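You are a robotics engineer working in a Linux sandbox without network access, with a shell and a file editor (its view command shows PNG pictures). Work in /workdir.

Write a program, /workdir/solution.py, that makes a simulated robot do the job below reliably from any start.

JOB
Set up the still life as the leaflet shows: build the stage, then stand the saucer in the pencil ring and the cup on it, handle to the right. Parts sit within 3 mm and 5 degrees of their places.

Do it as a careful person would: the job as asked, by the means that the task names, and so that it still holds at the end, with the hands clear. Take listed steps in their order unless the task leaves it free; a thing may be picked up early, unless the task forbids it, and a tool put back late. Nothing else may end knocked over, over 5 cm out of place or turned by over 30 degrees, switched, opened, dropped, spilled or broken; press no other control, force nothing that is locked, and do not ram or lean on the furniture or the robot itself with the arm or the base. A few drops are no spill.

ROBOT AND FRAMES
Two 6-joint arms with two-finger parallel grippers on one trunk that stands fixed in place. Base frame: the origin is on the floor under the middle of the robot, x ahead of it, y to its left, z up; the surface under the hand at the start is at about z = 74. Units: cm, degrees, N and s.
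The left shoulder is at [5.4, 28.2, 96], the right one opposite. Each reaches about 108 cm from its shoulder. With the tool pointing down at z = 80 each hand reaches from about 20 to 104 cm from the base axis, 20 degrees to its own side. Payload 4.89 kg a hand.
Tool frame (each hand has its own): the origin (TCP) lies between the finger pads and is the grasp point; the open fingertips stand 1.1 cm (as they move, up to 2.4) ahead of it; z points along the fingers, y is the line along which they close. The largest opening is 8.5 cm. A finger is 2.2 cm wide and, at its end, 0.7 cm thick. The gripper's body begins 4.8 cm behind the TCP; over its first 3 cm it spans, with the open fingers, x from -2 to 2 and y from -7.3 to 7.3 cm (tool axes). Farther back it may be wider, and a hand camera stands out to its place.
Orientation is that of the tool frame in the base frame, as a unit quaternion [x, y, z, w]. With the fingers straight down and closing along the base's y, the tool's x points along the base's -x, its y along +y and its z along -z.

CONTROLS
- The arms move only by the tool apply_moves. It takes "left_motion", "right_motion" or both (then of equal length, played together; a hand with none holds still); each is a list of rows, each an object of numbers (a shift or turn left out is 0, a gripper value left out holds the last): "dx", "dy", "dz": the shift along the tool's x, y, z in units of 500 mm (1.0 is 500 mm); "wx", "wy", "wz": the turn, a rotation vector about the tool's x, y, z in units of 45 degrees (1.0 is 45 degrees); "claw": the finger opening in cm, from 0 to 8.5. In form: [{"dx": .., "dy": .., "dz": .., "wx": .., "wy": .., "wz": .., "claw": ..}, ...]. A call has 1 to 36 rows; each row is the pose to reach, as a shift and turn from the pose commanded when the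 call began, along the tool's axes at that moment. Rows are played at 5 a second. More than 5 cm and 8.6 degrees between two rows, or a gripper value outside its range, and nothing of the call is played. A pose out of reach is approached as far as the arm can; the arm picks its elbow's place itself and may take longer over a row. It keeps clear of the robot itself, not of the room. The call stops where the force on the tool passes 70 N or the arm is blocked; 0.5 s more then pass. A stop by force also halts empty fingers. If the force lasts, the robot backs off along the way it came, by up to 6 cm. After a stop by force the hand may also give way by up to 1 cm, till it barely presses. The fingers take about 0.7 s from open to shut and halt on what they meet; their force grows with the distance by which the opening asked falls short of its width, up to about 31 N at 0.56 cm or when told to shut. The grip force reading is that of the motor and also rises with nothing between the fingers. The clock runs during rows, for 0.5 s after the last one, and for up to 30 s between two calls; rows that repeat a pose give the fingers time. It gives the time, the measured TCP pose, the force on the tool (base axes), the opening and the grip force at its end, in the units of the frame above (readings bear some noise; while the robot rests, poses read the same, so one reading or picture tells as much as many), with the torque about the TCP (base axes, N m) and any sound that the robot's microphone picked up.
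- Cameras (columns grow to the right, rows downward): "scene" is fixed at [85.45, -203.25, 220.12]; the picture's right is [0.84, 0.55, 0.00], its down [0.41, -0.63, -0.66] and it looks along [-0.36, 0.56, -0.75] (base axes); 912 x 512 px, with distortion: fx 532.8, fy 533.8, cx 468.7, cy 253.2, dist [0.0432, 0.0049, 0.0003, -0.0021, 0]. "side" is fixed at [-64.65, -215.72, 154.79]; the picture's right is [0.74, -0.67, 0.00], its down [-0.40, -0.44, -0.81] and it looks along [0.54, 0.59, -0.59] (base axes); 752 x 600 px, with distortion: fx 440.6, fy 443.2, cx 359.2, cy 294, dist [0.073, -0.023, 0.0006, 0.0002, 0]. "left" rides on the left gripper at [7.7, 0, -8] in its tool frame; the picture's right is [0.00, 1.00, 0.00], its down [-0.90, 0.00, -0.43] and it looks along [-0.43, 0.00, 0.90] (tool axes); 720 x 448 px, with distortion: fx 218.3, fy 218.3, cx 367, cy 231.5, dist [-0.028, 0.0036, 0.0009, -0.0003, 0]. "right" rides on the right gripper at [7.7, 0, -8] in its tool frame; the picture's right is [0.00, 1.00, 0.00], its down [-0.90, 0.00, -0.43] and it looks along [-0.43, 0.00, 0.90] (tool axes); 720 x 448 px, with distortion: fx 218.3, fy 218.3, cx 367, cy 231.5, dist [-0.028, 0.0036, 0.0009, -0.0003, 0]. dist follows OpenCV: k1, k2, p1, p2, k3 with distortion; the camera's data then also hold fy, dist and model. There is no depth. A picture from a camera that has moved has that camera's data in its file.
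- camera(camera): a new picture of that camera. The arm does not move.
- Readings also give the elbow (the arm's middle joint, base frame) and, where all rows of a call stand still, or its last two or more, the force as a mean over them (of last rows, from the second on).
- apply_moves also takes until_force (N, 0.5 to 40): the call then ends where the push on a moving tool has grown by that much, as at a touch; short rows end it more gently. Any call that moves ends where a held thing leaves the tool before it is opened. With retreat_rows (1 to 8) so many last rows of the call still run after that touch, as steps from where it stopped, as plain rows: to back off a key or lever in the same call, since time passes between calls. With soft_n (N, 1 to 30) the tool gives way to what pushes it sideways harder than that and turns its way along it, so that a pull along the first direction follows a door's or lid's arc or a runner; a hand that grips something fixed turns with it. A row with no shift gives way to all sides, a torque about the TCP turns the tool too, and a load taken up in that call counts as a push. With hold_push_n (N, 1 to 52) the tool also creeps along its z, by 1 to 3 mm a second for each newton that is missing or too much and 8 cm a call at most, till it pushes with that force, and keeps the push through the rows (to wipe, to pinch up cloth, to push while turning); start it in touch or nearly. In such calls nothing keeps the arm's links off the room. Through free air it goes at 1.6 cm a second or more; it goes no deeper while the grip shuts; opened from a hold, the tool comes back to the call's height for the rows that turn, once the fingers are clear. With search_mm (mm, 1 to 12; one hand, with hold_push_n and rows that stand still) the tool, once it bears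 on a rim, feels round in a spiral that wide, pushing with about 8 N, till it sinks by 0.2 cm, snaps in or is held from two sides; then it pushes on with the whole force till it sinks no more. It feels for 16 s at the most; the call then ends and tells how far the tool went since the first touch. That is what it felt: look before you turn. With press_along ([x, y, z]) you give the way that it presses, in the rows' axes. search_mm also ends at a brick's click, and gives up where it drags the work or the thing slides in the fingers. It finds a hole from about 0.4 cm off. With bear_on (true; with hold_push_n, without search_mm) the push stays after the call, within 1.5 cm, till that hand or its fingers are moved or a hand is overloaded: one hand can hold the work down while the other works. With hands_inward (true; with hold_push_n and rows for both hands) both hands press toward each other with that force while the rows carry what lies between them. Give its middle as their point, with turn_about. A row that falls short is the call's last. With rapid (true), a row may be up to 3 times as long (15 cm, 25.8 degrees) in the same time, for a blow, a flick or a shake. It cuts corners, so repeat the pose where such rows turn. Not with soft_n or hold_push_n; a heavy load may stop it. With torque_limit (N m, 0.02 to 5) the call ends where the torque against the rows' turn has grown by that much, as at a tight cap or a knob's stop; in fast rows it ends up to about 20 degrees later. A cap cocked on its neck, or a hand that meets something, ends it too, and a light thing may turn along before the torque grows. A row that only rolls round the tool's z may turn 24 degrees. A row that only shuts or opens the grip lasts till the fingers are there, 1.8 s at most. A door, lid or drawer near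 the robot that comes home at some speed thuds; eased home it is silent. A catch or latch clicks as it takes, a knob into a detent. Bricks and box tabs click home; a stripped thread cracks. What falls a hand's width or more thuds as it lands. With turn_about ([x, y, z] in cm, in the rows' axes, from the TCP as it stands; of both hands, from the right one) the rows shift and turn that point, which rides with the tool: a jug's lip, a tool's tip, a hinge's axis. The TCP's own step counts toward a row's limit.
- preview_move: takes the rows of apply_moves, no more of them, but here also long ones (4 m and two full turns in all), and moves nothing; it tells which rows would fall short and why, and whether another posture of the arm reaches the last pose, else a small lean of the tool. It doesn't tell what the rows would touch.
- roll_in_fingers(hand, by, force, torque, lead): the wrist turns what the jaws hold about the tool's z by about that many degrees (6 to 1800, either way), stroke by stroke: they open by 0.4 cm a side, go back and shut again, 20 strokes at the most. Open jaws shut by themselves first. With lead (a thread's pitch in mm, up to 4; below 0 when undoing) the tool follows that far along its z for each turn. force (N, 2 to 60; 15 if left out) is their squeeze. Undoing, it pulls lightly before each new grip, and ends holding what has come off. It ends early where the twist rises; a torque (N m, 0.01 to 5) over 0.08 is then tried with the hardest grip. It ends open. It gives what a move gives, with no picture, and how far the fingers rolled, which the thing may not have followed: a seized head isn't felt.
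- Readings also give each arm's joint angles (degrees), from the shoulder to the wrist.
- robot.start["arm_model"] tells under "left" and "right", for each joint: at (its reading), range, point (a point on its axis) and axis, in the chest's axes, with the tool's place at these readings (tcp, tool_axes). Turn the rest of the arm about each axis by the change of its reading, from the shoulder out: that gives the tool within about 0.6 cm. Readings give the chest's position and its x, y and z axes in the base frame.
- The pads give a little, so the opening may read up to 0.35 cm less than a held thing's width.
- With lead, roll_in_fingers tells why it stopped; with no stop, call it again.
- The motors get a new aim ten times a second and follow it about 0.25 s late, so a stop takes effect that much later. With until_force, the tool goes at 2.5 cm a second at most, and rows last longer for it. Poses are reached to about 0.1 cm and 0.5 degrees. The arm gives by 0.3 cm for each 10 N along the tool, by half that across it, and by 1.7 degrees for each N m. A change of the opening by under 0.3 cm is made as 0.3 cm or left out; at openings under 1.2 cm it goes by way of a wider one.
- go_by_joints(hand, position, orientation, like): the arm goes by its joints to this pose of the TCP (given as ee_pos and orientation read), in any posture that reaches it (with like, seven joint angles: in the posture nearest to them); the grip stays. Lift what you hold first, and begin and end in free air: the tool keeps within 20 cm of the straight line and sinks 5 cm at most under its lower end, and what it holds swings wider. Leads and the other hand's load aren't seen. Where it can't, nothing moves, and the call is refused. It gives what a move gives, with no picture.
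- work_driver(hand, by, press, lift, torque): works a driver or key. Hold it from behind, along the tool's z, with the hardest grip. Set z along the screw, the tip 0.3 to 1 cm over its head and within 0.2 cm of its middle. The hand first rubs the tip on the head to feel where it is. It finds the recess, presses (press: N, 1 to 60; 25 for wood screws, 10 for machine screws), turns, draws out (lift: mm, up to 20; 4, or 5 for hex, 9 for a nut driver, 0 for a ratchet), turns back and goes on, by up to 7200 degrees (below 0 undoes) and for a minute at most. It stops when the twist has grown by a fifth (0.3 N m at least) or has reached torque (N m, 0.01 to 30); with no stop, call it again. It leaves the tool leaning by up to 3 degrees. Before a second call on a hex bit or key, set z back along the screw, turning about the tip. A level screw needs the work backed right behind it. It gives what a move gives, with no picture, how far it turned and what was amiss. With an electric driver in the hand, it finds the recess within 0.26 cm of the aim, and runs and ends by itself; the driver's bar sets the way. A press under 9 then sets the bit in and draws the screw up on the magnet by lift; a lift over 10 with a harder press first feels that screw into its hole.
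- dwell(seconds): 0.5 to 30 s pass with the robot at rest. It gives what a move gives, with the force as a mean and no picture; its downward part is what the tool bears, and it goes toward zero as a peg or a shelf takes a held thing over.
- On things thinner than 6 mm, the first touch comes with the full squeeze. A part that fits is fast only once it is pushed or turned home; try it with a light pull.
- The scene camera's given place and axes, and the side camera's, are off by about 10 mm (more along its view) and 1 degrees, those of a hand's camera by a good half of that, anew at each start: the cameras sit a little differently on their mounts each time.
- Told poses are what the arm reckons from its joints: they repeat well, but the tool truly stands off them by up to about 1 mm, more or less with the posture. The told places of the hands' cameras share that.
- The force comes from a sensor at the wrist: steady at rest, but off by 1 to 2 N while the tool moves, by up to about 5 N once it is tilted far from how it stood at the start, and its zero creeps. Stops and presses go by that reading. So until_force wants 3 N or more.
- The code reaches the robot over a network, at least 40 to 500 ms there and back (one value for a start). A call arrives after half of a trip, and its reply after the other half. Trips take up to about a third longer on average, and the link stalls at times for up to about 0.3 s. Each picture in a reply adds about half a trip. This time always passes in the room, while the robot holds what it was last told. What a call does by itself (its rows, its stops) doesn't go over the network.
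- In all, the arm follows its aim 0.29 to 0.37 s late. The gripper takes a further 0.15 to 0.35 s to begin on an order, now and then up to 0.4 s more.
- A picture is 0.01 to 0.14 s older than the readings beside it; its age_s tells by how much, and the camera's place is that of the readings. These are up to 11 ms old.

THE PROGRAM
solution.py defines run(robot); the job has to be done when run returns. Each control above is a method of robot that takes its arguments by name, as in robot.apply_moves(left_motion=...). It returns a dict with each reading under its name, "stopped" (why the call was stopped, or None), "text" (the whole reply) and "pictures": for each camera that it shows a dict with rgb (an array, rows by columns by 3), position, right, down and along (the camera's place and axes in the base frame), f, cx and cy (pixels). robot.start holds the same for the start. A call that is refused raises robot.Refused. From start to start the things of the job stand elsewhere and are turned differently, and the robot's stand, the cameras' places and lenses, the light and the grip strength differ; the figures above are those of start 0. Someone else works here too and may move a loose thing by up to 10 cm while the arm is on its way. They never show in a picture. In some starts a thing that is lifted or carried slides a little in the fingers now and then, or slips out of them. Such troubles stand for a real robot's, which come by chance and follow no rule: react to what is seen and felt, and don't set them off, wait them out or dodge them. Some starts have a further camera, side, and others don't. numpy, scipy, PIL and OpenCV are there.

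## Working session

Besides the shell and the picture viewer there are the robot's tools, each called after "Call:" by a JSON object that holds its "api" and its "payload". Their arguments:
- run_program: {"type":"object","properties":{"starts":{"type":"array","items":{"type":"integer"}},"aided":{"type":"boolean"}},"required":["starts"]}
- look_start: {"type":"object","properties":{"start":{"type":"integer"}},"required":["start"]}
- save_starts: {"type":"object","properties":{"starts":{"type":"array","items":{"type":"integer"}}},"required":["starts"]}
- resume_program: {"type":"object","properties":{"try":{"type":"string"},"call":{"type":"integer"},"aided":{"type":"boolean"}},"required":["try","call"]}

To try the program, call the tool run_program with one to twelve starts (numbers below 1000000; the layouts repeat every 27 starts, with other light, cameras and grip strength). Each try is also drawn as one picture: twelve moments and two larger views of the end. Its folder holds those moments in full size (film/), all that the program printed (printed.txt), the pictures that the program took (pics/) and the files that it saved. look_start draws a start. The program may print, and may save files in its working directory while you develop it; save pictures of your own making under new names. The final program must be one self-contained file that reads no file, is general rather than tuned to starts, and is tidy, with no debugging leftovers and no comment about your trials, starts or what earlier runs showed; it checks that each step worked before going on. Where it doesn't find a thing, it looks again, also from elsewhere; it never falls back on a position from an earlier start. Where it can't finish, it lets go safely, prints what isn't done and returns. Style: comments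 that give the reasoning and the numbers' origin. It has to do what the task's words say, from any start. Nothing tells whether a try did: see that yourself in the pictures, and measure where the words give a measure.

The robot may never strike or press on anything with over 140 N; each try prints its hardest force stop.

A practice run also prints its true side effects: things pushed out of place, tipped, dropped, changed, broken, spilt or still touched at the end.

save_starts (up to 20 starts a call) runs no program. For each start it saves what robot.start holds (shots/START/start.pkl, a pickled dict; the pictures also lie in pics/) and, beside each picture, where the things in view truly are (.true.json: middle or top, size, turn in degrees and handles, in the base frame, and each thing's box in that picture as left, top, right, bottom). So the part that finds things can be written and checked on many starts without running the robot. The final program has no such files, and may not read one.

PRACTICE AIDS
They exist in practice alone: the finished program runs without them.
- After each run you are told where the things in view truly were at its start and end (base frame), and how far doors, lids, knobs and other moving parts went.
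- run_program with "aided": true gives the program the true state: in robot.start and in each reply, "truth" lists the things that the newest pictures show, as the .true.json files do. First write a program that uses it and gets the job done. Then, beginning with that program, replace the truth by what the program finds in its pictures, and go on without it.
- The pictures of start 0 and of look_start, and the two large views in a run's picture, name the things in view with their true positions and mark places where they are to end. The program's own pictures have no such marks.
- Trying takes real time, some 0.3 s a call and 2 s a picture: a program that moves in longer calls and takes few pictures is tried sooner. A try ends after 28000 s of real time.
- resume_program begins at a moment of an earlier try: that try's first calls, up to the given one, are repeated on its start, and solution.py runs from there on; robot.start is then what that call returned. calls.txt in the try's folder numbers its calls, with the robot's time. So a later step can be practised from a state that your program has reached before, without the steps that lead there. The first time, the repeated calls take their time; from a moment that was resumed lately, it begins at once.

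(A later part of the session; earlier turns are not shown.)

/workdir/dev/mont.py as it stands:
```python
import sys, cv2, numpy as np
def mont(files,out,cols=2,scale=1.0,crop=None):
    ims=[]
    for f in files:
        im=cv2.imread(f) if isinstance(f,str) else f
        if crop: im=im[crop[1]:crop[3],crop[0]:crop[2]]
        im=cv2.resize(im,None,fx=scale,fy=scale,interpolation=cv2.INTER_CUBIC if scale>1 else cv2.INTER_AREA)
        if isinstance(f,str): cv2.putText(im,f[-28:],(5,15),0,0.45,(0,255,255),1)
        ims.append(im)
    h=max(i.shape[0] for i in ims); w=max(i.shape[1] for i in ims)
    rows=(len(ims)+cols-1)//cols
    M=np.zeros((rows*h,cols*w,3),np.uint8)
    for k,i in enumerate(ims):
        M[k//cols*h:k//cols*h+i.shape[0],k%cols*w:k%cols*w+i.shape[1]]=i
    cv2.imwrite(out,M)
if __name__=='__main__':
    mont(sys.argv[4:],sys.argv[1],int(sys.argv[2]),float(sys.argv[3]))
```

View /tmp/m.png

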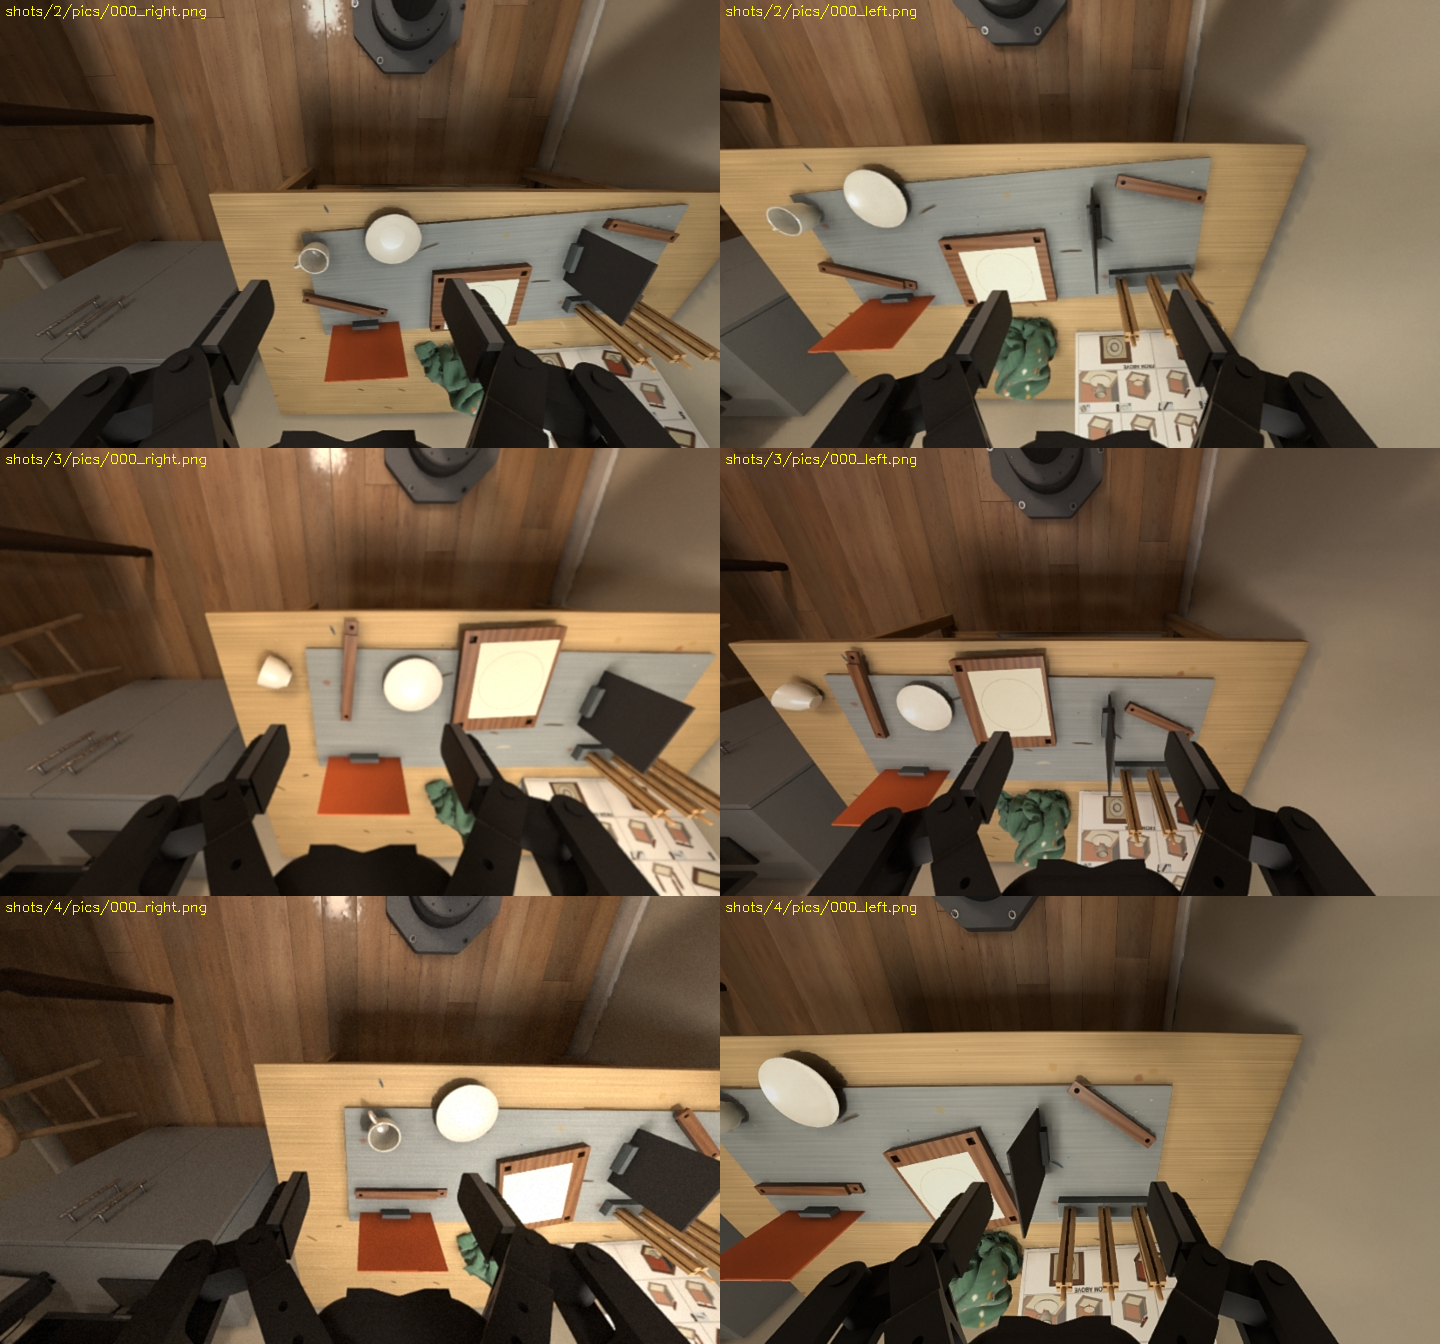

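```bash
cd /workdir; cat > dev/base.py <<'E'
import numpy as np, cv2, pickle, json
from scipy.spatial.transform import Rotation as Rot

def unit(v):
    v=np.asarray(v,float); return v/np.linalg.norm(v)
def rot(axis,deg):
    return Rot.from_rotvec(unit(axis)*np.radians(deg)).as_matrix()
X,Y,Z=np.eye(3)
DOWN=np.diag([-1.,1.,-1.])
class Bot:
    def __init__(s,robot):
        s.r=robot; s.last=robot.start
    def pose(s,h):
        return np.array(s.last[h+'_ee_pos'],float), Rot.from_quat(s.last[h+'_orientation']).as_matrix()
    def rows(s,h,p,R,step=4.0,dstep=8.0,claw=None):
        p0,R0=s.pose(h)
        d=R0.T@(np.asarray(p,float)-p0); w=np.degrees(Rot.from_matrix(R0.T@R).as_rotvec())
        n=int(max(1,np.ceil(np.linalg.norm(d)/step),np.ceil(np.linalg.norm(w)/dstep)))
        out=[]
        for k in range(1,n+1):
            t=k/n
            r=dict(zip(('dx','dy','dz','wx','wy','wz'),map(float,list(d*t/50)+list(w*t/45))))
            if claw is not None: r['claw']=claw
            out.append(r)
        return out
    def move(s,h,p,R=None,step=4.0,dstep=8.0,claw=None,**kw):
        if R is None: R=s.pose(h)[1]
        rows=s.rows(h,p,R,step,dstep,claw)
        s.last=s.r.apply_moves(**{h+'_motion':rows},**kw)
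        q,Q=s.pose(h)
        print(h,'->',np.round(p,2),'got',q,'derr',round(np.degrees(Rot.from_matrix(Q.T@R).magnitude()),2),'F',s.last[h+'_wrist_force'],'gap',s.last[h+'_finger_gap'],s.last['stopped'],s.last['clock'],s.last[h+'_joint angles'])
        return s.last
    def claw(s,h,c):
        s.last=s.r.apply_moves(**{h+'_motion':[{'claw':c}]}); print('claw',s.last[h+'_finger_gap'],s.last[h+'_gripper_force'],s.last[h+'_wrist_force']); return s.last
CAM_P=np.array([7.7,0,-8.]); 
a=np.arctan2(0.4305,0.9026)
CAM_R=np.array([[0,1,0],[-np.cos(a),0,-np.sin(a)],[-np.sin(a),0,np.cos(a)]]).T
def tool_for_cam(c,target,right=(0,1,0)):
    al=unit(np.asarray(target,float)-c); r=unit(right-al*np.dot(right,al)); d=np.cross(al,r)
    R=np.column_stack([r,d,al])@CAM_R.T
    return np.asarray(c,float)-R@CAM_P,R
E
python3 - <<'E'
import pickle,numpy as np,cv2
s=pickle.load(open('/workdir/shots/0/start.pkl','rb'))
def ray(c,uv):
    c=s['pictures'][c];K=np.array([[c['f'],0,c['cx']],[0,c['fy'],c['cy']],[0,0,1]])
    n=cv2.undistortPoints(np.array([[uv]],float),K,np.array(c['dist']))[0,0]
    return c['position'],c['right']*n[0]+c['down']*n[1]+c['along']
for c,uv in [('scene',(808,176)),('left',(303,357)),('right',(552,325))]:
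    o,d=ray(c,uv);print(o+d*(74-o[2])/d[2])
im=cv2.imread('/workdir/shots/0/pics/000_scene.png')[60:290,640:912]
cv2.imwrite('/tmp/m.png',cv2.resize(im,None,fx=4,fy=4,interpolation=cv2.INTER_CUBIC))
E
```

```text
[108.87842397  17.86627791  74.        ]
[104.64700887  10.32059862  74.        ]
[103.21264942  11.53446106  74.        ]
```

View /tmp/m.png

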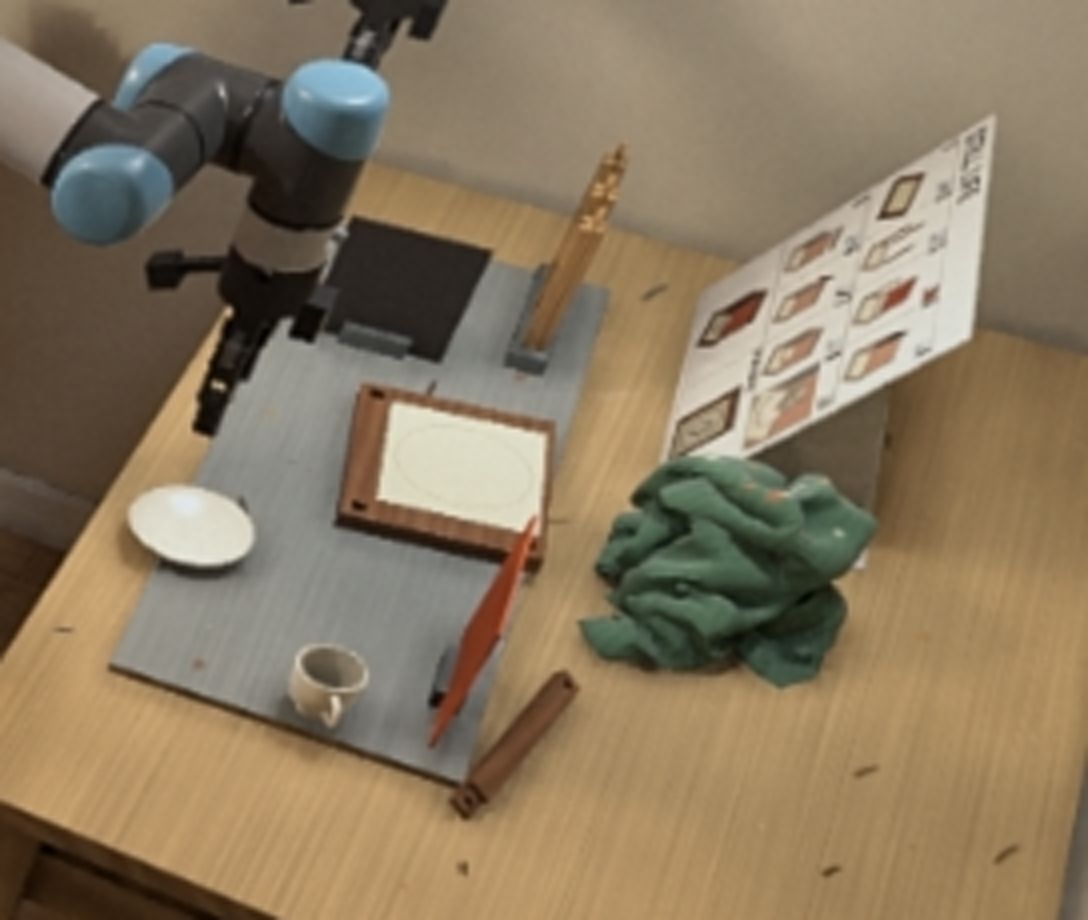

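```bash
cd /workdir; cat dev/base.py > solution.py; cat >> solution.py <<'E'
def run(robot):
    b=Bot(robot)
    b.move('left',[70,28,112],DOWN)
    print({k:v for k,v in b.last.items() if k!='pictures'}, list(b.last['pictures']))
    for c,t in [((92,28,114),(112,28,88)),((101,36,108),(115,36,92)),((101,20,108),(115,20,92)),((98,18,101),(109,18,80))]:
        p,R=tool_for_cam(np.array(c,float),t)
        b.move('left',p,R)
        robot.camera(camera='left')
    b.move('left',[90,15,110],DOWN)
    b.move('left',[85,4,90],DOWN); robot.camera(camera='left')
    b.move('left',[85,4,102],DOWN)
    b.move('left',[91,37,101],DOWN); robot.camera(camera='left')
    b.move('left',[85,37,101],DOWN); robot.camera(camera='left')
    b.move('left',[74,40,100],DOWN); robot.camera(camera='left')
    b.move('left',[74,40,85],DOWN); robot.camera(camera='left')
    b.move('left',[70,40,105],DOWN)
E
```

```text
(no output)
```

Call:
{"api": "run_program", "payload": {"starts": [0], "aided": true}}

```text
start 0: the program ran to its end; ended at 26 s after 22 calls; force stops 0; side effects: none; picture: runs/003_start0/film.png
truly, at the start (base frame, cm): stage floor middle [85.9, 4.2, 76.2], turned 100.0 degrees; grooved post middle [87.1, 43.8, 84.9], turned -86.0 degrees; grooved post middle [87.5, 36.8, 84.9], turned -86.0 degrees; grooved post middle [88.0, 29.8, 84.9], turned -86.0 degrees; orange back panel middle [94.4, -25.9, 82.6], turned -86.0 degrees; black side panel middle [73.4, 23.5, 82.6], turned 4.0 degrees; long cap rail middle [101.1, -30.1, 75.2], turned 80.0 degrees; short cap rail middle [71.2, 33.9, 75.9], turned -52.0 degrees; small saucer middle [66.8, -18.3, 76.2], turned -82.0 degrees; small coffee cup middle [84.9, -36.4, 77.8], turned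 -67.0 degrees; still life work board middle [79.7, 4.2, 75.7], turned -86.0 degrees
truly, at the end (base frame, cm): stage floor middle [85.9, 4.2, 76.2], turned 100.0 degrees; grooved post middle [87.1, 43.8, 84.9], turned -86.0 degrees; grooved post middle [87.5, 36.8, 84.9], turned -86.0 degrees; grooved post middle [88.0, 29.8, 84.9], turned -86.0 degrees; orange back panel middle [94.4, -25.9, 82.6], turned -86.0 degrees; black side panel middle [73.4, 23.5, 82.6], turned 4.0 degrees; long cap rail middle [101.1, -30.1, 75.2], turned 80.0 degrees; short cap rail middle [71.2, 33.9, 75.9], turned -52.0 degrees; small saucer middle [66.8, -18.3, 76.2], turned -82.0 degrees; small coffee cup middle [84.9, -36.4, 77.8], turned -67.0 degrees
: 'black side panel', 'centre': [73.4, 23.5, 82.6], 'size': [14.2, 0.4, 14.8], 'yaw': 4.0, 'tilt': 2, 'foot_top_z': [75.2, 90.0]}, {'name': 'long cap rail', 'centre': [101.1, -30.1, 75.2], 'size': [22.0, 2.4, 1.4], 'yaw': 80.0, 'tilt': 33, 'foot_top_z': [74.0, 76.5]}, {'name': 'short cap rail', 'centre': [71.2, 33.9, 75.9], 'size': [2.4, 18.0, 1.4], 'yaw': -52.0, 'tilt': 0, 'foot_top_z': [75.2, 76.6]}, {'name': 'small saucer', 'centre': [66.8, -18.3, 76.2], 'size': [12.0, 11.7, 2.1], 'yaw': -82.0, 'tilt': 0, 'foot_top_z': [75.2, 77.3]}, {'name': 'small coffee cup', 'centre': [84.9, -36.4, 77.8], 'size': [8.6, 6.0, 5.2], 'yaw': -67.0, 'tilt': 0, 'foot_top_z': [75.2, 80.4]}, {'name': 'still life work board', 'centre': [79.7, 4.2, 75.7], 'size': [86.0, 32.0, 3.4], 'yaw': -86.0, 'tilt': 0, 'foot_top_z': [74.0, 77.4]}]} []
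left -> [101.2   28.   107.79] got [ 93.5   28.01 108.7 ] derr 2.9 F [0.4, -0.9, 0.9] gap 8.53 None 4.0 [0.4, 64.1, 0.0, 1.1, 74.4, 90.1, 0.3]
left -> [110.58  36.   102.38] got [ 94.14  28.48 108.29] derr 5.7 F [0.4, -0.1, 0.6] gap 8.53 None 5.3 [0.0, 64.6, 0.0, 1.1, 75.7, 89.9, 0.0]
left -> [110.58  20.   102.38] got [ 94.37  28.36 108.13] derr 5.36 F [0.4, -0.3, 1.0] gap 8.53 None 6.7 [0.1, 64.7, 0.0, 1.1, 76.2, 89.9, 0.1]
left -> [105.99  18.    93.29] got [ 94.47  28.11 107.77] derr 8.18 F [0.4, -0.2, 0.4] gap 8.53 None 8.0 [0.3, 65.0, 0.0, 1.2, 76.5, 89.9, 0.3]
left -> [ 90  15 110] got [ 93.97  27.07 107.87] derr 9.76 F [0.7, 0.6, 0.4] gap 8.53 None 9.3 [0.9, 63.8, 0.0, 3.4, 76.9, 89.8, 0.9]
left -> [85  4 90] got [84.97  4.03 89.95] derr 0.38 F [1.2, 0.1, 0.0] gap 8.53 None 11.8 [17.0, 62.1, 0.0, 30.4, 92.3, 90.3, 17.1]
left -> [ 85   4 102] got [ 84.92   4.1  100.92] derr 0.43 F [0.4, 0.0, -0.7] gap 8.53 None 13.7 [16.8, 68.6, 0.0, 1.1, 70.1, 89.9, 16.9]
left -> [ 91  37 101] got [ 91.12  36.9  100.99] derr 0.2 F [0.7, -0.6, 0.2] gap 8.53 None 17.2 [-5.6, 56.3, 0.0, 25.5, 81.9, 89.9, -5.6]
left -> [ 85  37 101] got [ 85.02  37.14 101.  ] derr 0.38 F [0.7, -0.2, 0.3] gap 8.53 None 19.7 [-6.3, 42.7, 0.0, 50.2, 93.0, 89.9, -6.7]
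left -> [ 74  40 100] got [ 73.96  40.04 100.13] derr 0.38 F [0.3, -0.6, 0.6] gap 8.53 None 21.4 [-9.6, 26.2, 0.0, 78.3, 104.5, 90.3, -9.5]
left -> [74 40 85] got [74.   39.9  85.01] derr 0.28 F [0.4, 0.3, 0.2] gap 8.53 None 23.3 [-9.6, 34.6, 0.0, 89.0, 123.4, 89.9, -9.6]
left -> [ 70  40 105] got [ 70.    40.04 104.99] derr 0.53 F [0.1, -0.6, 0.3] gap 8.53 None 25.6 [-10.4, 19.2, 0.0, 81.1, 100.4, 89.9, -10.8]
```

```bash
cd /workdir; ls runs/003_start0 runs/003_start0/pics; head -c 2500 runs/003_start0/printed.txt; echo; head -5 runs/003_start0/calls.txt; python3 - <<'E'
import cv2,glob
f=sorted(glob.glob('/workdir/runs/003_start0/pics/*left.png'))
print(f)
im=cv2.imread(f[4])[::-1,::-1]
cv2.imwrite('/tmp/m.png',cv2.resize(im,None,fx=2.2,fy=2.2,interpolation=cv2.INTER_CUBIC))
E
```

```text
runs/003_start0:
calls.txt
film
film.png
pics
printed.txt
solution.py

runs/003_start0/pics:
000_left.json
000_left.png
000_right.json
000_right.png
000_scene.json
000_scene.png
000_side.json
000_side.png
003_left.json
003_left.png
006_left.json
006_left.png
008_left.json
008_left.png
010_left.json
010_left.png
014_left.json
014_left.png
018_left.json
018_left.png
020_left.json
020_left.png
022_left.json
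022_left.png
025_left.json
025_left.png
left -> [ 70  28 112] got [ 70.    27.97 112.02] derr 0.11 F [-0.5, -0.5, -0.3] gap 8.53 None 1.6 [0.5, 20.5, 0.0, 68.9, 89.5, 90.0, 0.5]
{'stopped': None, 'text': "clock: 1.6\nleft_ee_pos: [70.0, 27.97, 112.02]\nleft_orientation: [0.0, 1.0, 0.0, 0.001]\nleft_wrist_force: [-0.5, -0.5, -0.3]\nleft_ft_torque: [0.06, -0.08, 0.0]\nleft_finger_gap: 8.53\nleft_gripper_force: 0.0\nleft_joint angles: [0.5, 20.5, 0.0, 68.9, 89.5, 90.0, 0.5]\nleft_elbow: [20.9, 41.2, 135.79]\nright_ee_pos: [67.05, -34.48, 103.97]\nright_orientation: [0.0, 1.0, 0.0, 0.001]\nright_wrist_force: [-0.3, -0.7, -0.2]\nright_ft_torque: [0.09, -0.04, 0.0]\nright_finger_gap: 8.53\nright_gripper_force: 0.0\nright_joint angles: [-5.6, 16.1, 0.0, 86.6, 102.8, 90.0, -5.5]\nright_elbow: [17.8, -42.4, 136.81]\nleft joints allow a turn about the tool's z of: [170.0, -170.0]\nchest position: [-0.02, -0.01, 95.99]\nchest axes: [[1.0, 0.0, 0.0], [0.0, 1.0, 0.0001], [0.0, -0.0001, 1.0]]", 'clock': 1.6, 'left_ee_pos': [70.0, 27.97, 112.02], 'left_orientation': [0.0, 1.0, 0.0, 0.001], 'left_wrist_force': [-0.5, -0.5, -0.3], 'left_ft_torque': [0.06, -0.08, 0.0], 'left_finger_gap': 8.53, 'left_gripper_force': 0.0, 'left_joint angles': [0.5, 20.5, 0.0, 68.9, 89.5, 90.0, 0.5], 'left_elbow': [20.9, 41.2, 135.79], 'right_ee_pos': [67.05, -34.48, 103.97], 'right_orientation': [0.0, 1.0, 0.0, 0.001], 'right_wrist_force': [-0.3, -0.7, -0.2], 'right_ft_torque': [0.09, -0.04, 0.0], 'right_finger_gap': 8.53, 'right_gripper_force': 0.0, 'right_joint angles': [-5.6, 16.1, 0.0, 86.6, 102.8, 90.0, -5.5], 'right_elbow': [17.8, -42.4, 136.81], "left joints allow a turn about the tool's z of": [170.0, -170.0], 'chest position': [-0.02, -0.01, 95.99], 'chest axes': [[1.0, 0.0, 0.0], [0.0, 1.0, 0.0001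], [0.0, -0.0001, 1.0]], 'truth': [{'name': 'stage floor', 'centre': [85.9, 4.2, 76.2], 'size': [23.0, 19.0, 2.0], 'yaw': 100.0, 'tilt': 0, 'foot_top_z': [75.2, 77.2]}, {'name': 'grooved post', 'centre': [87.1, 43.8, 84.9], 'size': [2.4, 2.4, 18.4], 'yaw': -86.0, 'tilt': 0, 'foot_top_z': [75.7, 94.1]}, {'name': 'grooved post', 'centre': [87.5, 36.8, 84.9], 'size': [2.4, 2.4, 18.4], 'yaw': -86.0, 'tilt': 0, 'foot_top_z': [75.7, 94.1]}, {'name': 'grooved post', 'centre': [88.0, 29.8, 84.9], 'size': [2.4, 2.4, 18.4], 'yaw': -86.0, 'tilt': 0, 'foot_top_z': [75.7, 94.1]}, {'name': 'orange back panel', 'centre': [94.4, -25.9, 82.6], 'size': [18.2, 0.4, 14.8], 'yaw': -86.0, 'tilt': 2, 'foot_top_z': [75.2, 90.0]}, {'name': 'black side pa
1 1.6 s apply_moves
2 4.0 s apply_moves
3 4.2 s camera
4 5.3 s apply_moves
5 5.5 s camera
['/workdir/runs/003_start0/pics/000_left.png', '/workdir/runs/003_start0/pics/003_left.png', '/workdir/runs/003_start0/pics/006_left.png', '/workdir/runs/003_start0/pics/008_left.png', '/workdir/runs/003_start0/pics/010_left.png', '/workdir/runs/003_start0/pics/014_left.png', '/workdir/runs/003_start0/pics/018_left.png', '/workdir/runs/003_start0/pics/020_left.png', '/workdir/runs/003_start0/pics/022_left.png', '/workdir/runs/003_start0/pics/025_left.png']
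```

View /tmp/m.png

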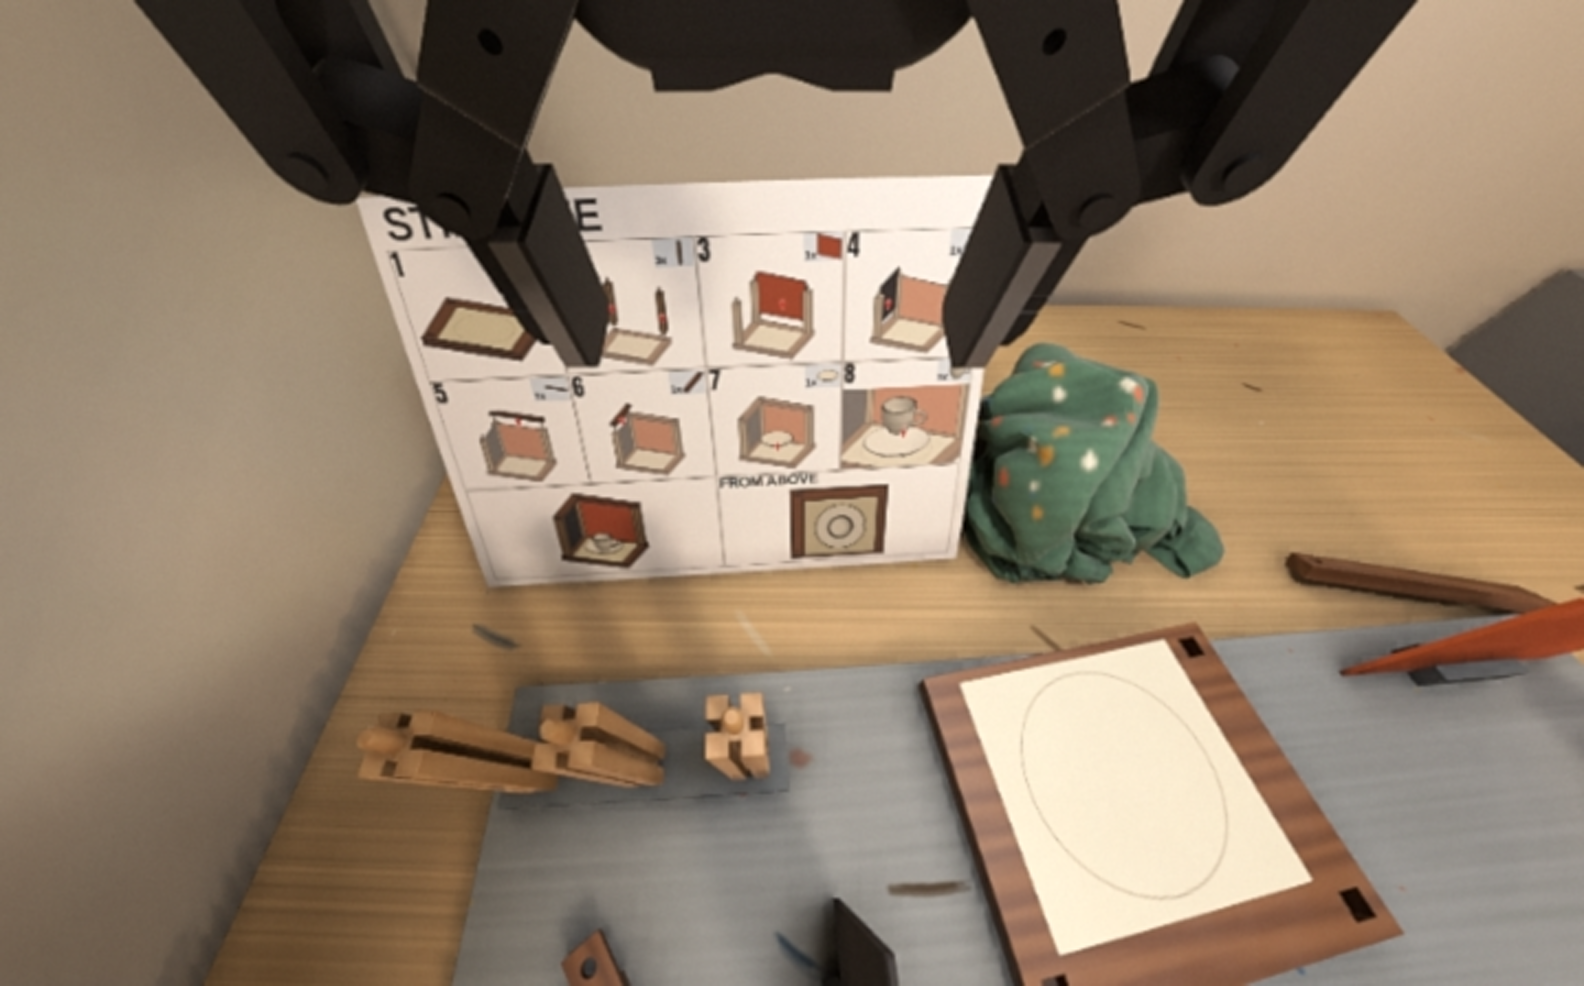

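```bash
cd /workdir; python3 dev/mont.py /tmp/m.png 2 1.1 runs/003_start0/pics/{014,018,022,025}_left.png
```

```text
(no output)
```

View /tmp/m.png

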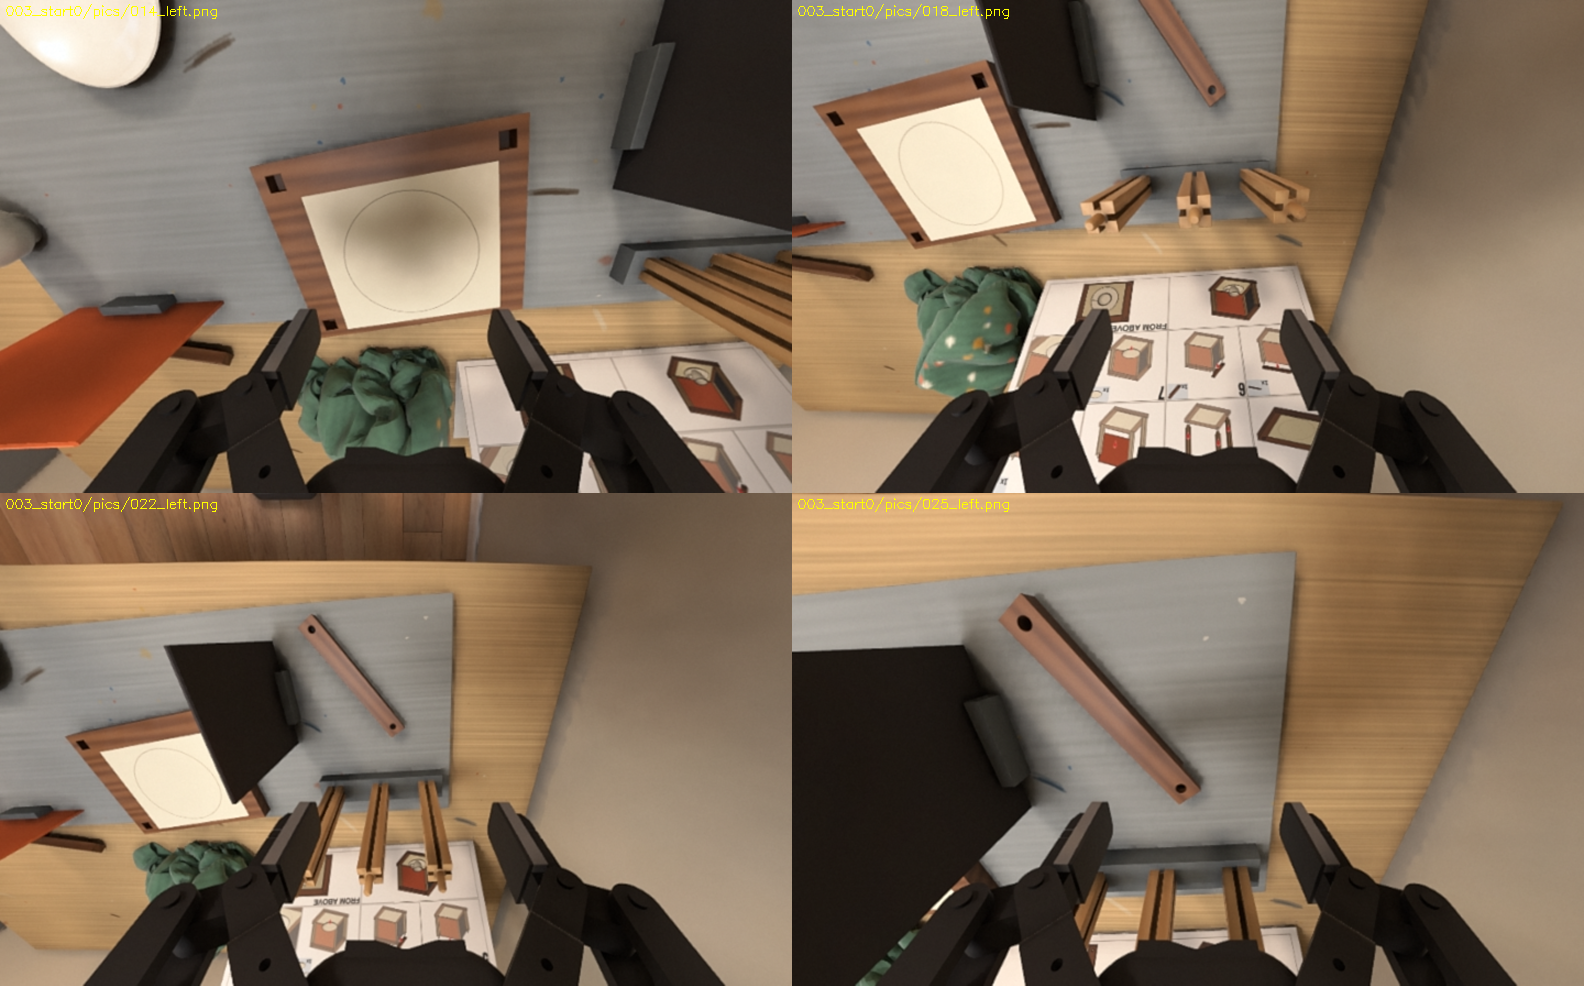

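```bash
cd /workdir; cat >> dev/base.py <<'E'
def ik(h,p,R,flip=1):
    sg=1 if h=='left' else -1
    B=np.array([6,42*sg,96.]); z=R[:,2]; W=np.asarray(p,float)-24.2*z-B
    r=np.hypot(W[0],W[1]); hd=np.arctan2(W[1],W[0])+sg*np.arcsin(13.4/r)
    f=np.array([np.cos(hd),np.sin(hd),0]); n=np.array([-f[1],f[0],0])
    a=flip*unit(np.cross(z,n)); J=W-10*a
    u,v=J@f,J[2]; d=np.hypot(u,v)
    c=(d*d-42.5**2-39.2**2)/(2*42.5*39.2); q4=np.arccos(np.clip(c,-1,1))
    q2=np.arctan2(u,v)-np.arctan2(39.2*np.sin(q4),42.5+39.2*np.cos(q4))
    ph=np.arctan2(-a[2],a@f); q5=q2+q4-ph
    q6=flip*np.arccos(-sg*z@n)
    q7=sg*np.arctan2(np.cross(-a,R[:,0])@(-z),-a@R[:,0])
    return np.degrees([-sg*hd,q2,0,q4,q5,q6,q7]),d
E
python3 - <<'E'
import sys; sys.path.insert(0,'/workdir/dev')
from base import *
def fk(m,q):
    T=np.eye(3);t=np.zeros(3)
    for i in range(7):
        if i==2: continue
        Ri=rot(m['axis'][i],q[i]-m['at'][i]); P=np.array(m['point'][i])
        t=t+T@(P-Ri@P); T=T@Ri
    return T@np.array(m['tcp'])+t+[0,0,96],T@np.array(m['tool_axes']).T
for s in (0,1,5):
  st=pickle.load(open(f'/workdir/shots/{s}/start.pkl','rb'))
  print(st['left_joint angles'],st['left_orientation'])
  for h in('left','right'):
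    for q in ([10,30,0,70,80,60,40],[-10,20,0,90,130,120,-100]):
        p,R=fk(st['arm_model'][h],q); print(h,q,np.round(ik(h,p,R)[0],1))
for c,t in [((92,28,108),(112,28,88)),((101,37,106),(117,37,96)),((101,20,106),(117,20,96)),((99,18,99),(111,18,86)),((97,17,92),(107,19,79))]:
    p,R=tool_for_cam(np.array(c,float),t); print(p.round(1),np.round(ik('left',p,R)[0]),ik('left',p,R)[1])
    p,R=tool_for_cam(np.array(c,float),t,right=np.array([0.3,-1,0.3])); print('   ',p.round(1),np.round(ik('left',p,R)[0]),ik('left',p,R)[1])
E
```

```text
[2.5, 12.1, 0.0, 96.8, 109.1, 90.0, 2.5] [0.0, 1.0, 0.0, 0.001]
left [10, 30, 0, 70, 80, 60, 40] [10. 30.  0. 70. 80. 60. 40.]
left [-10, 20, 0, 90, 130, 120, -100] [ -10.   20.    0.   90.  130.  120. -100.]
right [10, 30, 0, 70, 80, 60, 40] [10. 30.  0. 70. 80. 60. 40.]
right [-10, 20, 0, 90, 130, 120, -100] [ -10.   20.    0.   90.  130.  120. -100.]
[-50.9, -37.1, 0.0, 134.0, 96.8, 90.0, -50.7] [-0.001, 1.0, 0.0, -0.001]
left [10, 30, 0, 70, 80, 60, 40] [10. 30.  0. 70. 80. 60. 40.]
left [-10, 20, 0, 90, 130, 120, -100] [ -10.   20.    0.   90.  130.  120. -100.]
right [10, 30, 0, 70, 80, 60, 40] [10. 30.  0. 70. 80. 60. 40.]
right [-10, 20, 0, 90, 130, 120, -100] [ -10.   20.    0.   90.  130.  120. -100.]
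[4.6, 13.3, 0.0, 79.4, 92.8, 89.9, 4.6] [0.0, 1.0, -0.001, 0.001]
left [10, 30, 0, 70, 80, 60, 40] [10. 30.  0. 70. 80. 60. 40.]
left [-10, 20, 0, 90, 130, 120, -100] [ -10.   20.    0.   90.  130.  120. -100.]
right [10, 30, 0, 70, 80, 60, 40] [10. 30.  0. 70. 80. 60. 40.]
right [-10, 20, 0, 90, 130, 120, -100] [ -10.   20.    0.   90.  130.  120. -100.]
[101.9  28.  103. ] [ 0. 71.  0.  0. 91. 90.  0.] 82.86982231016596
    [97.2 26.6 98.3] [   5.   55.    0.   71.  194.  104. -157.] 66.68995364641
[111.8  37.  103.4] [ -5.  75.   0.   0. 107.  87.  -4.] 86.47361815368707
    [108.2  35.7  97.7] [  -2.   75.    0.   40.  196.   97. -160.] 76.85515091240812
[111.8  20.  103.4] [  5.  75.   0.   0. 108.  93.   4.] 88.85421602811758
    [108.2  18.7  97.7] [  10.   85.    0.   17.  184.  109. -158.] 80.76796534078377
[108.7  18.   93.6] [ 6. 79.  0.  0. 96. 92.  6.] 89.84003457534853
    [103.8  16.6  89.1] [  12.   75.    0.   42.  182.  110. -154.] 76.3739445237632
[106.2  18.3  85.8] [ 8. 83.  0.  0. 94. 98. 11.] 88.79297733673464
    [100.9  16.9  81.6] [  14.   78.    0.   44.  182.  118. -155.] 75.6386731914605
```

```bash
cd /workdir; cat dev/base.py > solution.py; cat >> solution.py <<'E'
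def run(robot):
    b=Bot(robot)
    b.move('left',[70,28,112],rot(Z,150)@DOWN)
    for c,t in [((92,28,110),(112,28,88)),((101,38,107),(117,38,95)),((101,20,107),(117,20,94))]:
        p,R=tool_for_cam(np.array(c,float),t,right=np.array([-0.3,-1,-0.3]))
        b.move('left',p,R)
        robot.camera(camera='left')
    b.move('left',[80,28,112],rot(Z,150)@DOWN)
    R=rot(Z,4)@DOWN
    b.move('left',[88,29.8,100],R,claw=4)
    b.move('left',[88,29.8,90.7],R,step=2); robot.camera(camera='left')
    b.claw('left',0); robot.camera(camera='left')
    b.move('left',[88,29.8,95],R,step=1)
    b.move('left',[85,5,102],R)
    b.move('left',[68,0,112],DOWN);robot.camera(camera='left')
    # right hand looks at the post's foot
    b.move('right',[60,-30,105],rot(Z,-90)@DOWN)
    p,R=tool_for_cam(np.array([68,-14,99.]),(68,0,96),right=np.array([1.,0,0])); print(ik('right',p,R))
    b.move('right',p,R); robot.camera(camera='right')
    b.move('left',[68,0,112],rot(X,-40)@DOWN);
    b.move('left',[68,12,110],rot(X,-40)@DOWN);robot.camera(camera='right')
E
python3 - <<'E'
import re
s=open('/workdir/solution.py').read()
s=s.replace("    b.move('left',[68,0,112],rot(X,-40)@DOWN);\n","")
s+='''    b.move('left',[68,20,112],DOWN)
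    b.move('right',[65,-25,105],DOWN)
    b.move('right',[70,-18,88],DOWN); robot.camera(camera='right')
    b.move('right',[55,-18,88],DOWN)
    p,R=tool_for_cam(np.array([44,-18.3,80.]),(66.8,-18.3,70)); print(p,ik('right',p,R))
    p,R=tool_for_cam(np.array([47,-18.3,86.]),(60,-18.3,76)); print(p,ik('right',p,R))
    b.move('right',p+[0,0,1],R); robot.camera(camera='right')
    b.move('right',[60,-30,92],DOWN)
    b.move('right',[75,-36.4,79],DOWN); robot.camera(camera='right')
    b.move('right',[75,-36.4,90],DOWN)
    b.move('right',[86,-36.4,85],DOWN); robot.camera(camera='right')
    b.move('right',[86,-36.4,100],DOWN)
    b.move('right',[101,-32,96],rot(Y,-35)@rot(Z,-160)@DOWN); robot.camera(camera='right')
'''
open('/workdir/solution.py','w').write(s)
import sys; sys.path.insert(0,'/workdir/dev')
from base import *
print(ik('left',[70,28,112],rot(Z,150)@DOWN))
for c,t in [((92,28,110),(112,28,88)),((101,38,107),(117,38,95)),((101,20,107),(117,20,94))]:
    p,R=tool_for_cam(np.array(c,float),t,right=np.array([-0.3,-1,-0.3])); print(p,ik('left',p,R))
p,R=tool_for_cam(np.array([68,-14,99.]),(68,0,96),right=np.array([1.,0,0])); print(p,R,ik('right',p,R))
print(ik('right',[101,-32,96],rot(Y,-35)@rot(Z,-160)@DOWN))
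E
```

```text
(array([  0.53660611,  20.56712536,   0.        ,  68.83520958,
        89.40233494,  90.        , 150.53660611]), np.float64(67.42339224905675))
[ 96.69839713  29.36800933 100.03287329] (array([ -4.0396418 ,  49.41687545,   0.        ,  76.53712609,
       191.59906403,  76.64452029, 157.37918788]), np.float64(64.17655646115809))
[107.48897219  39.35763329  98.09269559] (array([-10.8774731 ,  68.88780964,   0.        ,  47.63535944,
       192.71491099,  69.82372948, 156.62071472]), np.float64(74.75390717109815))
[107.13989648  21.36315578  97.84940015] (array([  2.32706093,  70.6999367 ,   0.        ,  42.62257641,
       188.04277123,  82.6087926 , 159.76979524]), np.float64(76.1227733470039))
[68.         -4.43291054 93.36432797] [[ 0.          1.          0.        ]
 [-0.23182101  0.          0.97275846]
 [ 0.97275846  0.          0.23182101]] (array([  0.5781618 ,  70.79500283,   0.        ,  54.49979621,
       302.87022805,  13.41654098, -92.49251198]), np.float64(72.6484817232932))
(array([ -2.40841487,  54.65193946,   0.        ,  50.88018071,
       140.5083338 ,  88.618863  , 158.02675976]), np.float64(73.79157213989293))
```

```bash
cd /workdir; python3 - <<'E'
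s=open('/workdir/solution.py').read()
s=s.replace("b.move('right',[60,-30,105],rot(Z,-90)@DOWN)","b.move('right',[60,-25,100],rot(Z,30)@rot(Y,-50)@DOWN)")
s=s.replace("np.array([68,-14,99.]),(68,0,96),right=np.array([1.,0,0])","np.array([55.5,-7,97.]),(68,0,95),right=np.array([-.5,.87,0])")
s=s.replace("    b.move('right',[65,-25,105],DOWN)\n","    b.move('right',[60,-25,100],rot(Z,30)@rot(Y,-50)@DOWN)\n    b.move('right',[65,-25,105],DOWN)\n")
open('/workdir/solution.py','w').write(s)
E
```

```text
(no output)
```

Call:
{"api": "run_program", "payload": {"starts": [0], "aided": true}}

```text
start 0: the program ran to its end; ended at 70 s after 39 calls; force stops 0; side effects: none; picture: runs/004_start0/film.png
truly, at the start (base frame, cm): stage floor middle [85.9, 4.2, 76.2], turned 100.0 degrees; grooved post middle [87.1, 43.8, 84.9], turned -86.0 degrees; grooved post middle [87.5, 36.8, 84.9], turned -86.0 degrees; grooved post middle [88.0, 29.8, 84.9], turned -86.0 degrees; orange back panel middle [94.4, -25.9, 82.6], turned -86.0 degrees; black side panel middle [73.4, 23.5, 82.6], turned 4.0 degrees; long cap rail middle [101.1, -30.1, 75.2], turned 80.0 degrees; short cap rail middle [71.2, 33.9, 75.9], turned -52.0 degrees; small saucer middle [66.8, -18.3, 76.2], turned -82.0 degrees; small coffee cup middle [84.9, -36.4, 77.8], turned -67.0 degrees; still life work board middle [79.7, 4.2, 75.7], turned -86.0 degrees
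truly, at the end (base frame, cm): stage floor middle [86.8, 3.1, 76.2], turned 99.0 degrees; grooved post middle [88.9, 42.6, 84.9], turned -87.0 degrees; grooved post middle [89.2, 35.6, 84.9], turned -88.0 degrees; grooved post middle [89.5, 28.6, 84.9], turned -88.0 degrees; orange back panel middle [94.7, -27.1, 82.6], turned -88.0 degrees; black side panel middle [74.7, 22.5, 82.6], turned 2.0 degrees; long cap rail middle [101.6, -30.3, 74.7], turned 80.0 degrees; short cap rail middle [72.7, 33.1, 75.9], turned -53.0 degrees; small saucer middle [67.3, -19.0, 76.2], turned -83.0 degrees; small coffee cup middle [85.0, -37.4, 77.8], turned -68.0 degrees; green painting t-shirt middle [111.2, 1.2, 78.4], its own corners (two of the hem, then the upper outer ends) [[101.8, 0.4, 74.3], [112.2, 3.1, 74.2], [103.1, -11.7, 75.2], [104.3, 7.2, 74.1]], the middle of its top edge [122.2, -2.0, 74.4], 12% lying open; still life work board middle [80.6, 3.2, 75.7], turned -88.0 degrees
,   0.        , 113.61214181,
       196.31070968,  83.38018921,  -4.50115629]), np.float64(44.813837263926374))
right -> [65.02 -1.66 99.02] got [64.99 -1.56 99.03] derr 0.25 F [1.4, -0.3, 0.9] gap 8.53 None 40.6 [21.3, 26.4, 0.0, 113.6, 196.1, 83.2, -4.3]
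left -> [ 68  12 110] got [ 67.98  11.98 109.94] derr 0.67 F [0.2, -0.2, -0.2] gap 0.0 None 43.1 [0.9, 18.7, 0.0, 83.2, 103.3, 49.7, 1.8]
left -> [ 68  20 112] got [ 68.04  20.04 112.04] derr 0.51 F [0.4, -0.4, -0.1] gap 0.0 None 45.5 [7.7, 21.3, 0.0, 67.7, 88.6, 90.0, 7.4]
right -> [ 60 -25 100] got [ 59.91 -24.98 100.09] derr 0.39 F [1.2, 0.3, 1.1] gap 8.53 None 47.5 [-8.7, 4.4, 0.0, 134.8, 182.5, 61.4, -27.2]
right -> [ 65 -25 105] got [ 65.03 -25.   104.98] derr 0.32 F [-0.8, -0.6, 0.4] gap 8.53 None 49.9 [3.5, 15.8, 0.0, 85.5, 101.1, 90.0, 3.7]
right -> [ 70 -18  88] got [ 70.03 -17.94  87.96] derr 0.32 F [-0.8, -0.2, -0.2] gap 8.53 None 51.9 [9.3, 32.9, 0.0, 86.9, 119.8, 90.2, 9.2]
right -> [ 55 -18  88] got [ 54.99 -18.09  88.02] derr 0.34 F [-0.1, -0.8, 0.3] gap 8.53 None 53.8 [11.9, 16.7, 0.0, 112.1, 128.9, 90.2, 11.7]
[ 55.05656324 -18.3         78.97901553] (array([ 16.32771858,  37.35754432,   0.        , 135.20720549,
       212.22061178, 100.58924246,  12.50004313]), np.float64(31.277868550628483))
[ 57.48837785 -18.3         82.35528738] (array([ 13.73477775,  25.33962676,   0.        , 127.59093777,
       179.19744276,  96.17353244,  12.29303398]), np.float64(36.19811987341743))
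right -> [ 57.49 -18.3   83.36] got [ 57.5  -18.28  83.34] derr 0.38 F [0.2, 0.1, 1.2] gap 8.53 None 55.5 [13.8, 23.8, 0.0, 127.3, 177.3, 96.2, 12.7]
right -> [ 60 -30  92] got [ 59.94 -30.01  92.  ] derr 0.49 F [-0.5, 0.1, 1.0] gap 8.53 None 57.4 [-1.6, 14.3, 0.0, 108.1, 122.4, 89.7, -1.9]
right -> [ 75.  -36.4  79. ] got [ 74.99 -36.49  78.9 ] derr 0.34 F [-0.9, -0.7, 1.0] gap 8.53 None 59.4 [-6.5, 40.8, 0.0, 88.9, 129.6, 90.3, -6.3]
right -> [ 75.  -36.4  90. ] got [ 74.96 -36.46  90.06] derr 0.34 F [-0.2, -0.3, -0.3] gap 8.53 None 61.3 [-6.5, 32.5, 0.0, 84.2, 116.8, 90.3, -6.3]
right -> [ 86.  -36.4  85. ] got [ 86.04 -36.22  85.  ] derr 0.34 F [-0.6, -1.0, 0.6] gap 8.53 None 63.0 [-5.5, 50.0, 0.0, 61.1, 111.1, 90.0, -5.8]
right -> [ 86.  -36.4 100. ] got [ 86.   -36.6  100.01] derr 0.53 F [-0.6, -0.8, -0.1] gap 8.53 None 64.9 [-5.9, 44.7, 0.0, 48.2, 92.8, 89.6, -5.6]
right -> [101 -32  96] got [101.03 -31.96  96.01] derr 0.54 F [0.9, 0.2, -0.1] gap 8.53 None 69.9 [-2.3, 54.6, 0.0, 51.0, 140.9, 89.0, 157.8]
```

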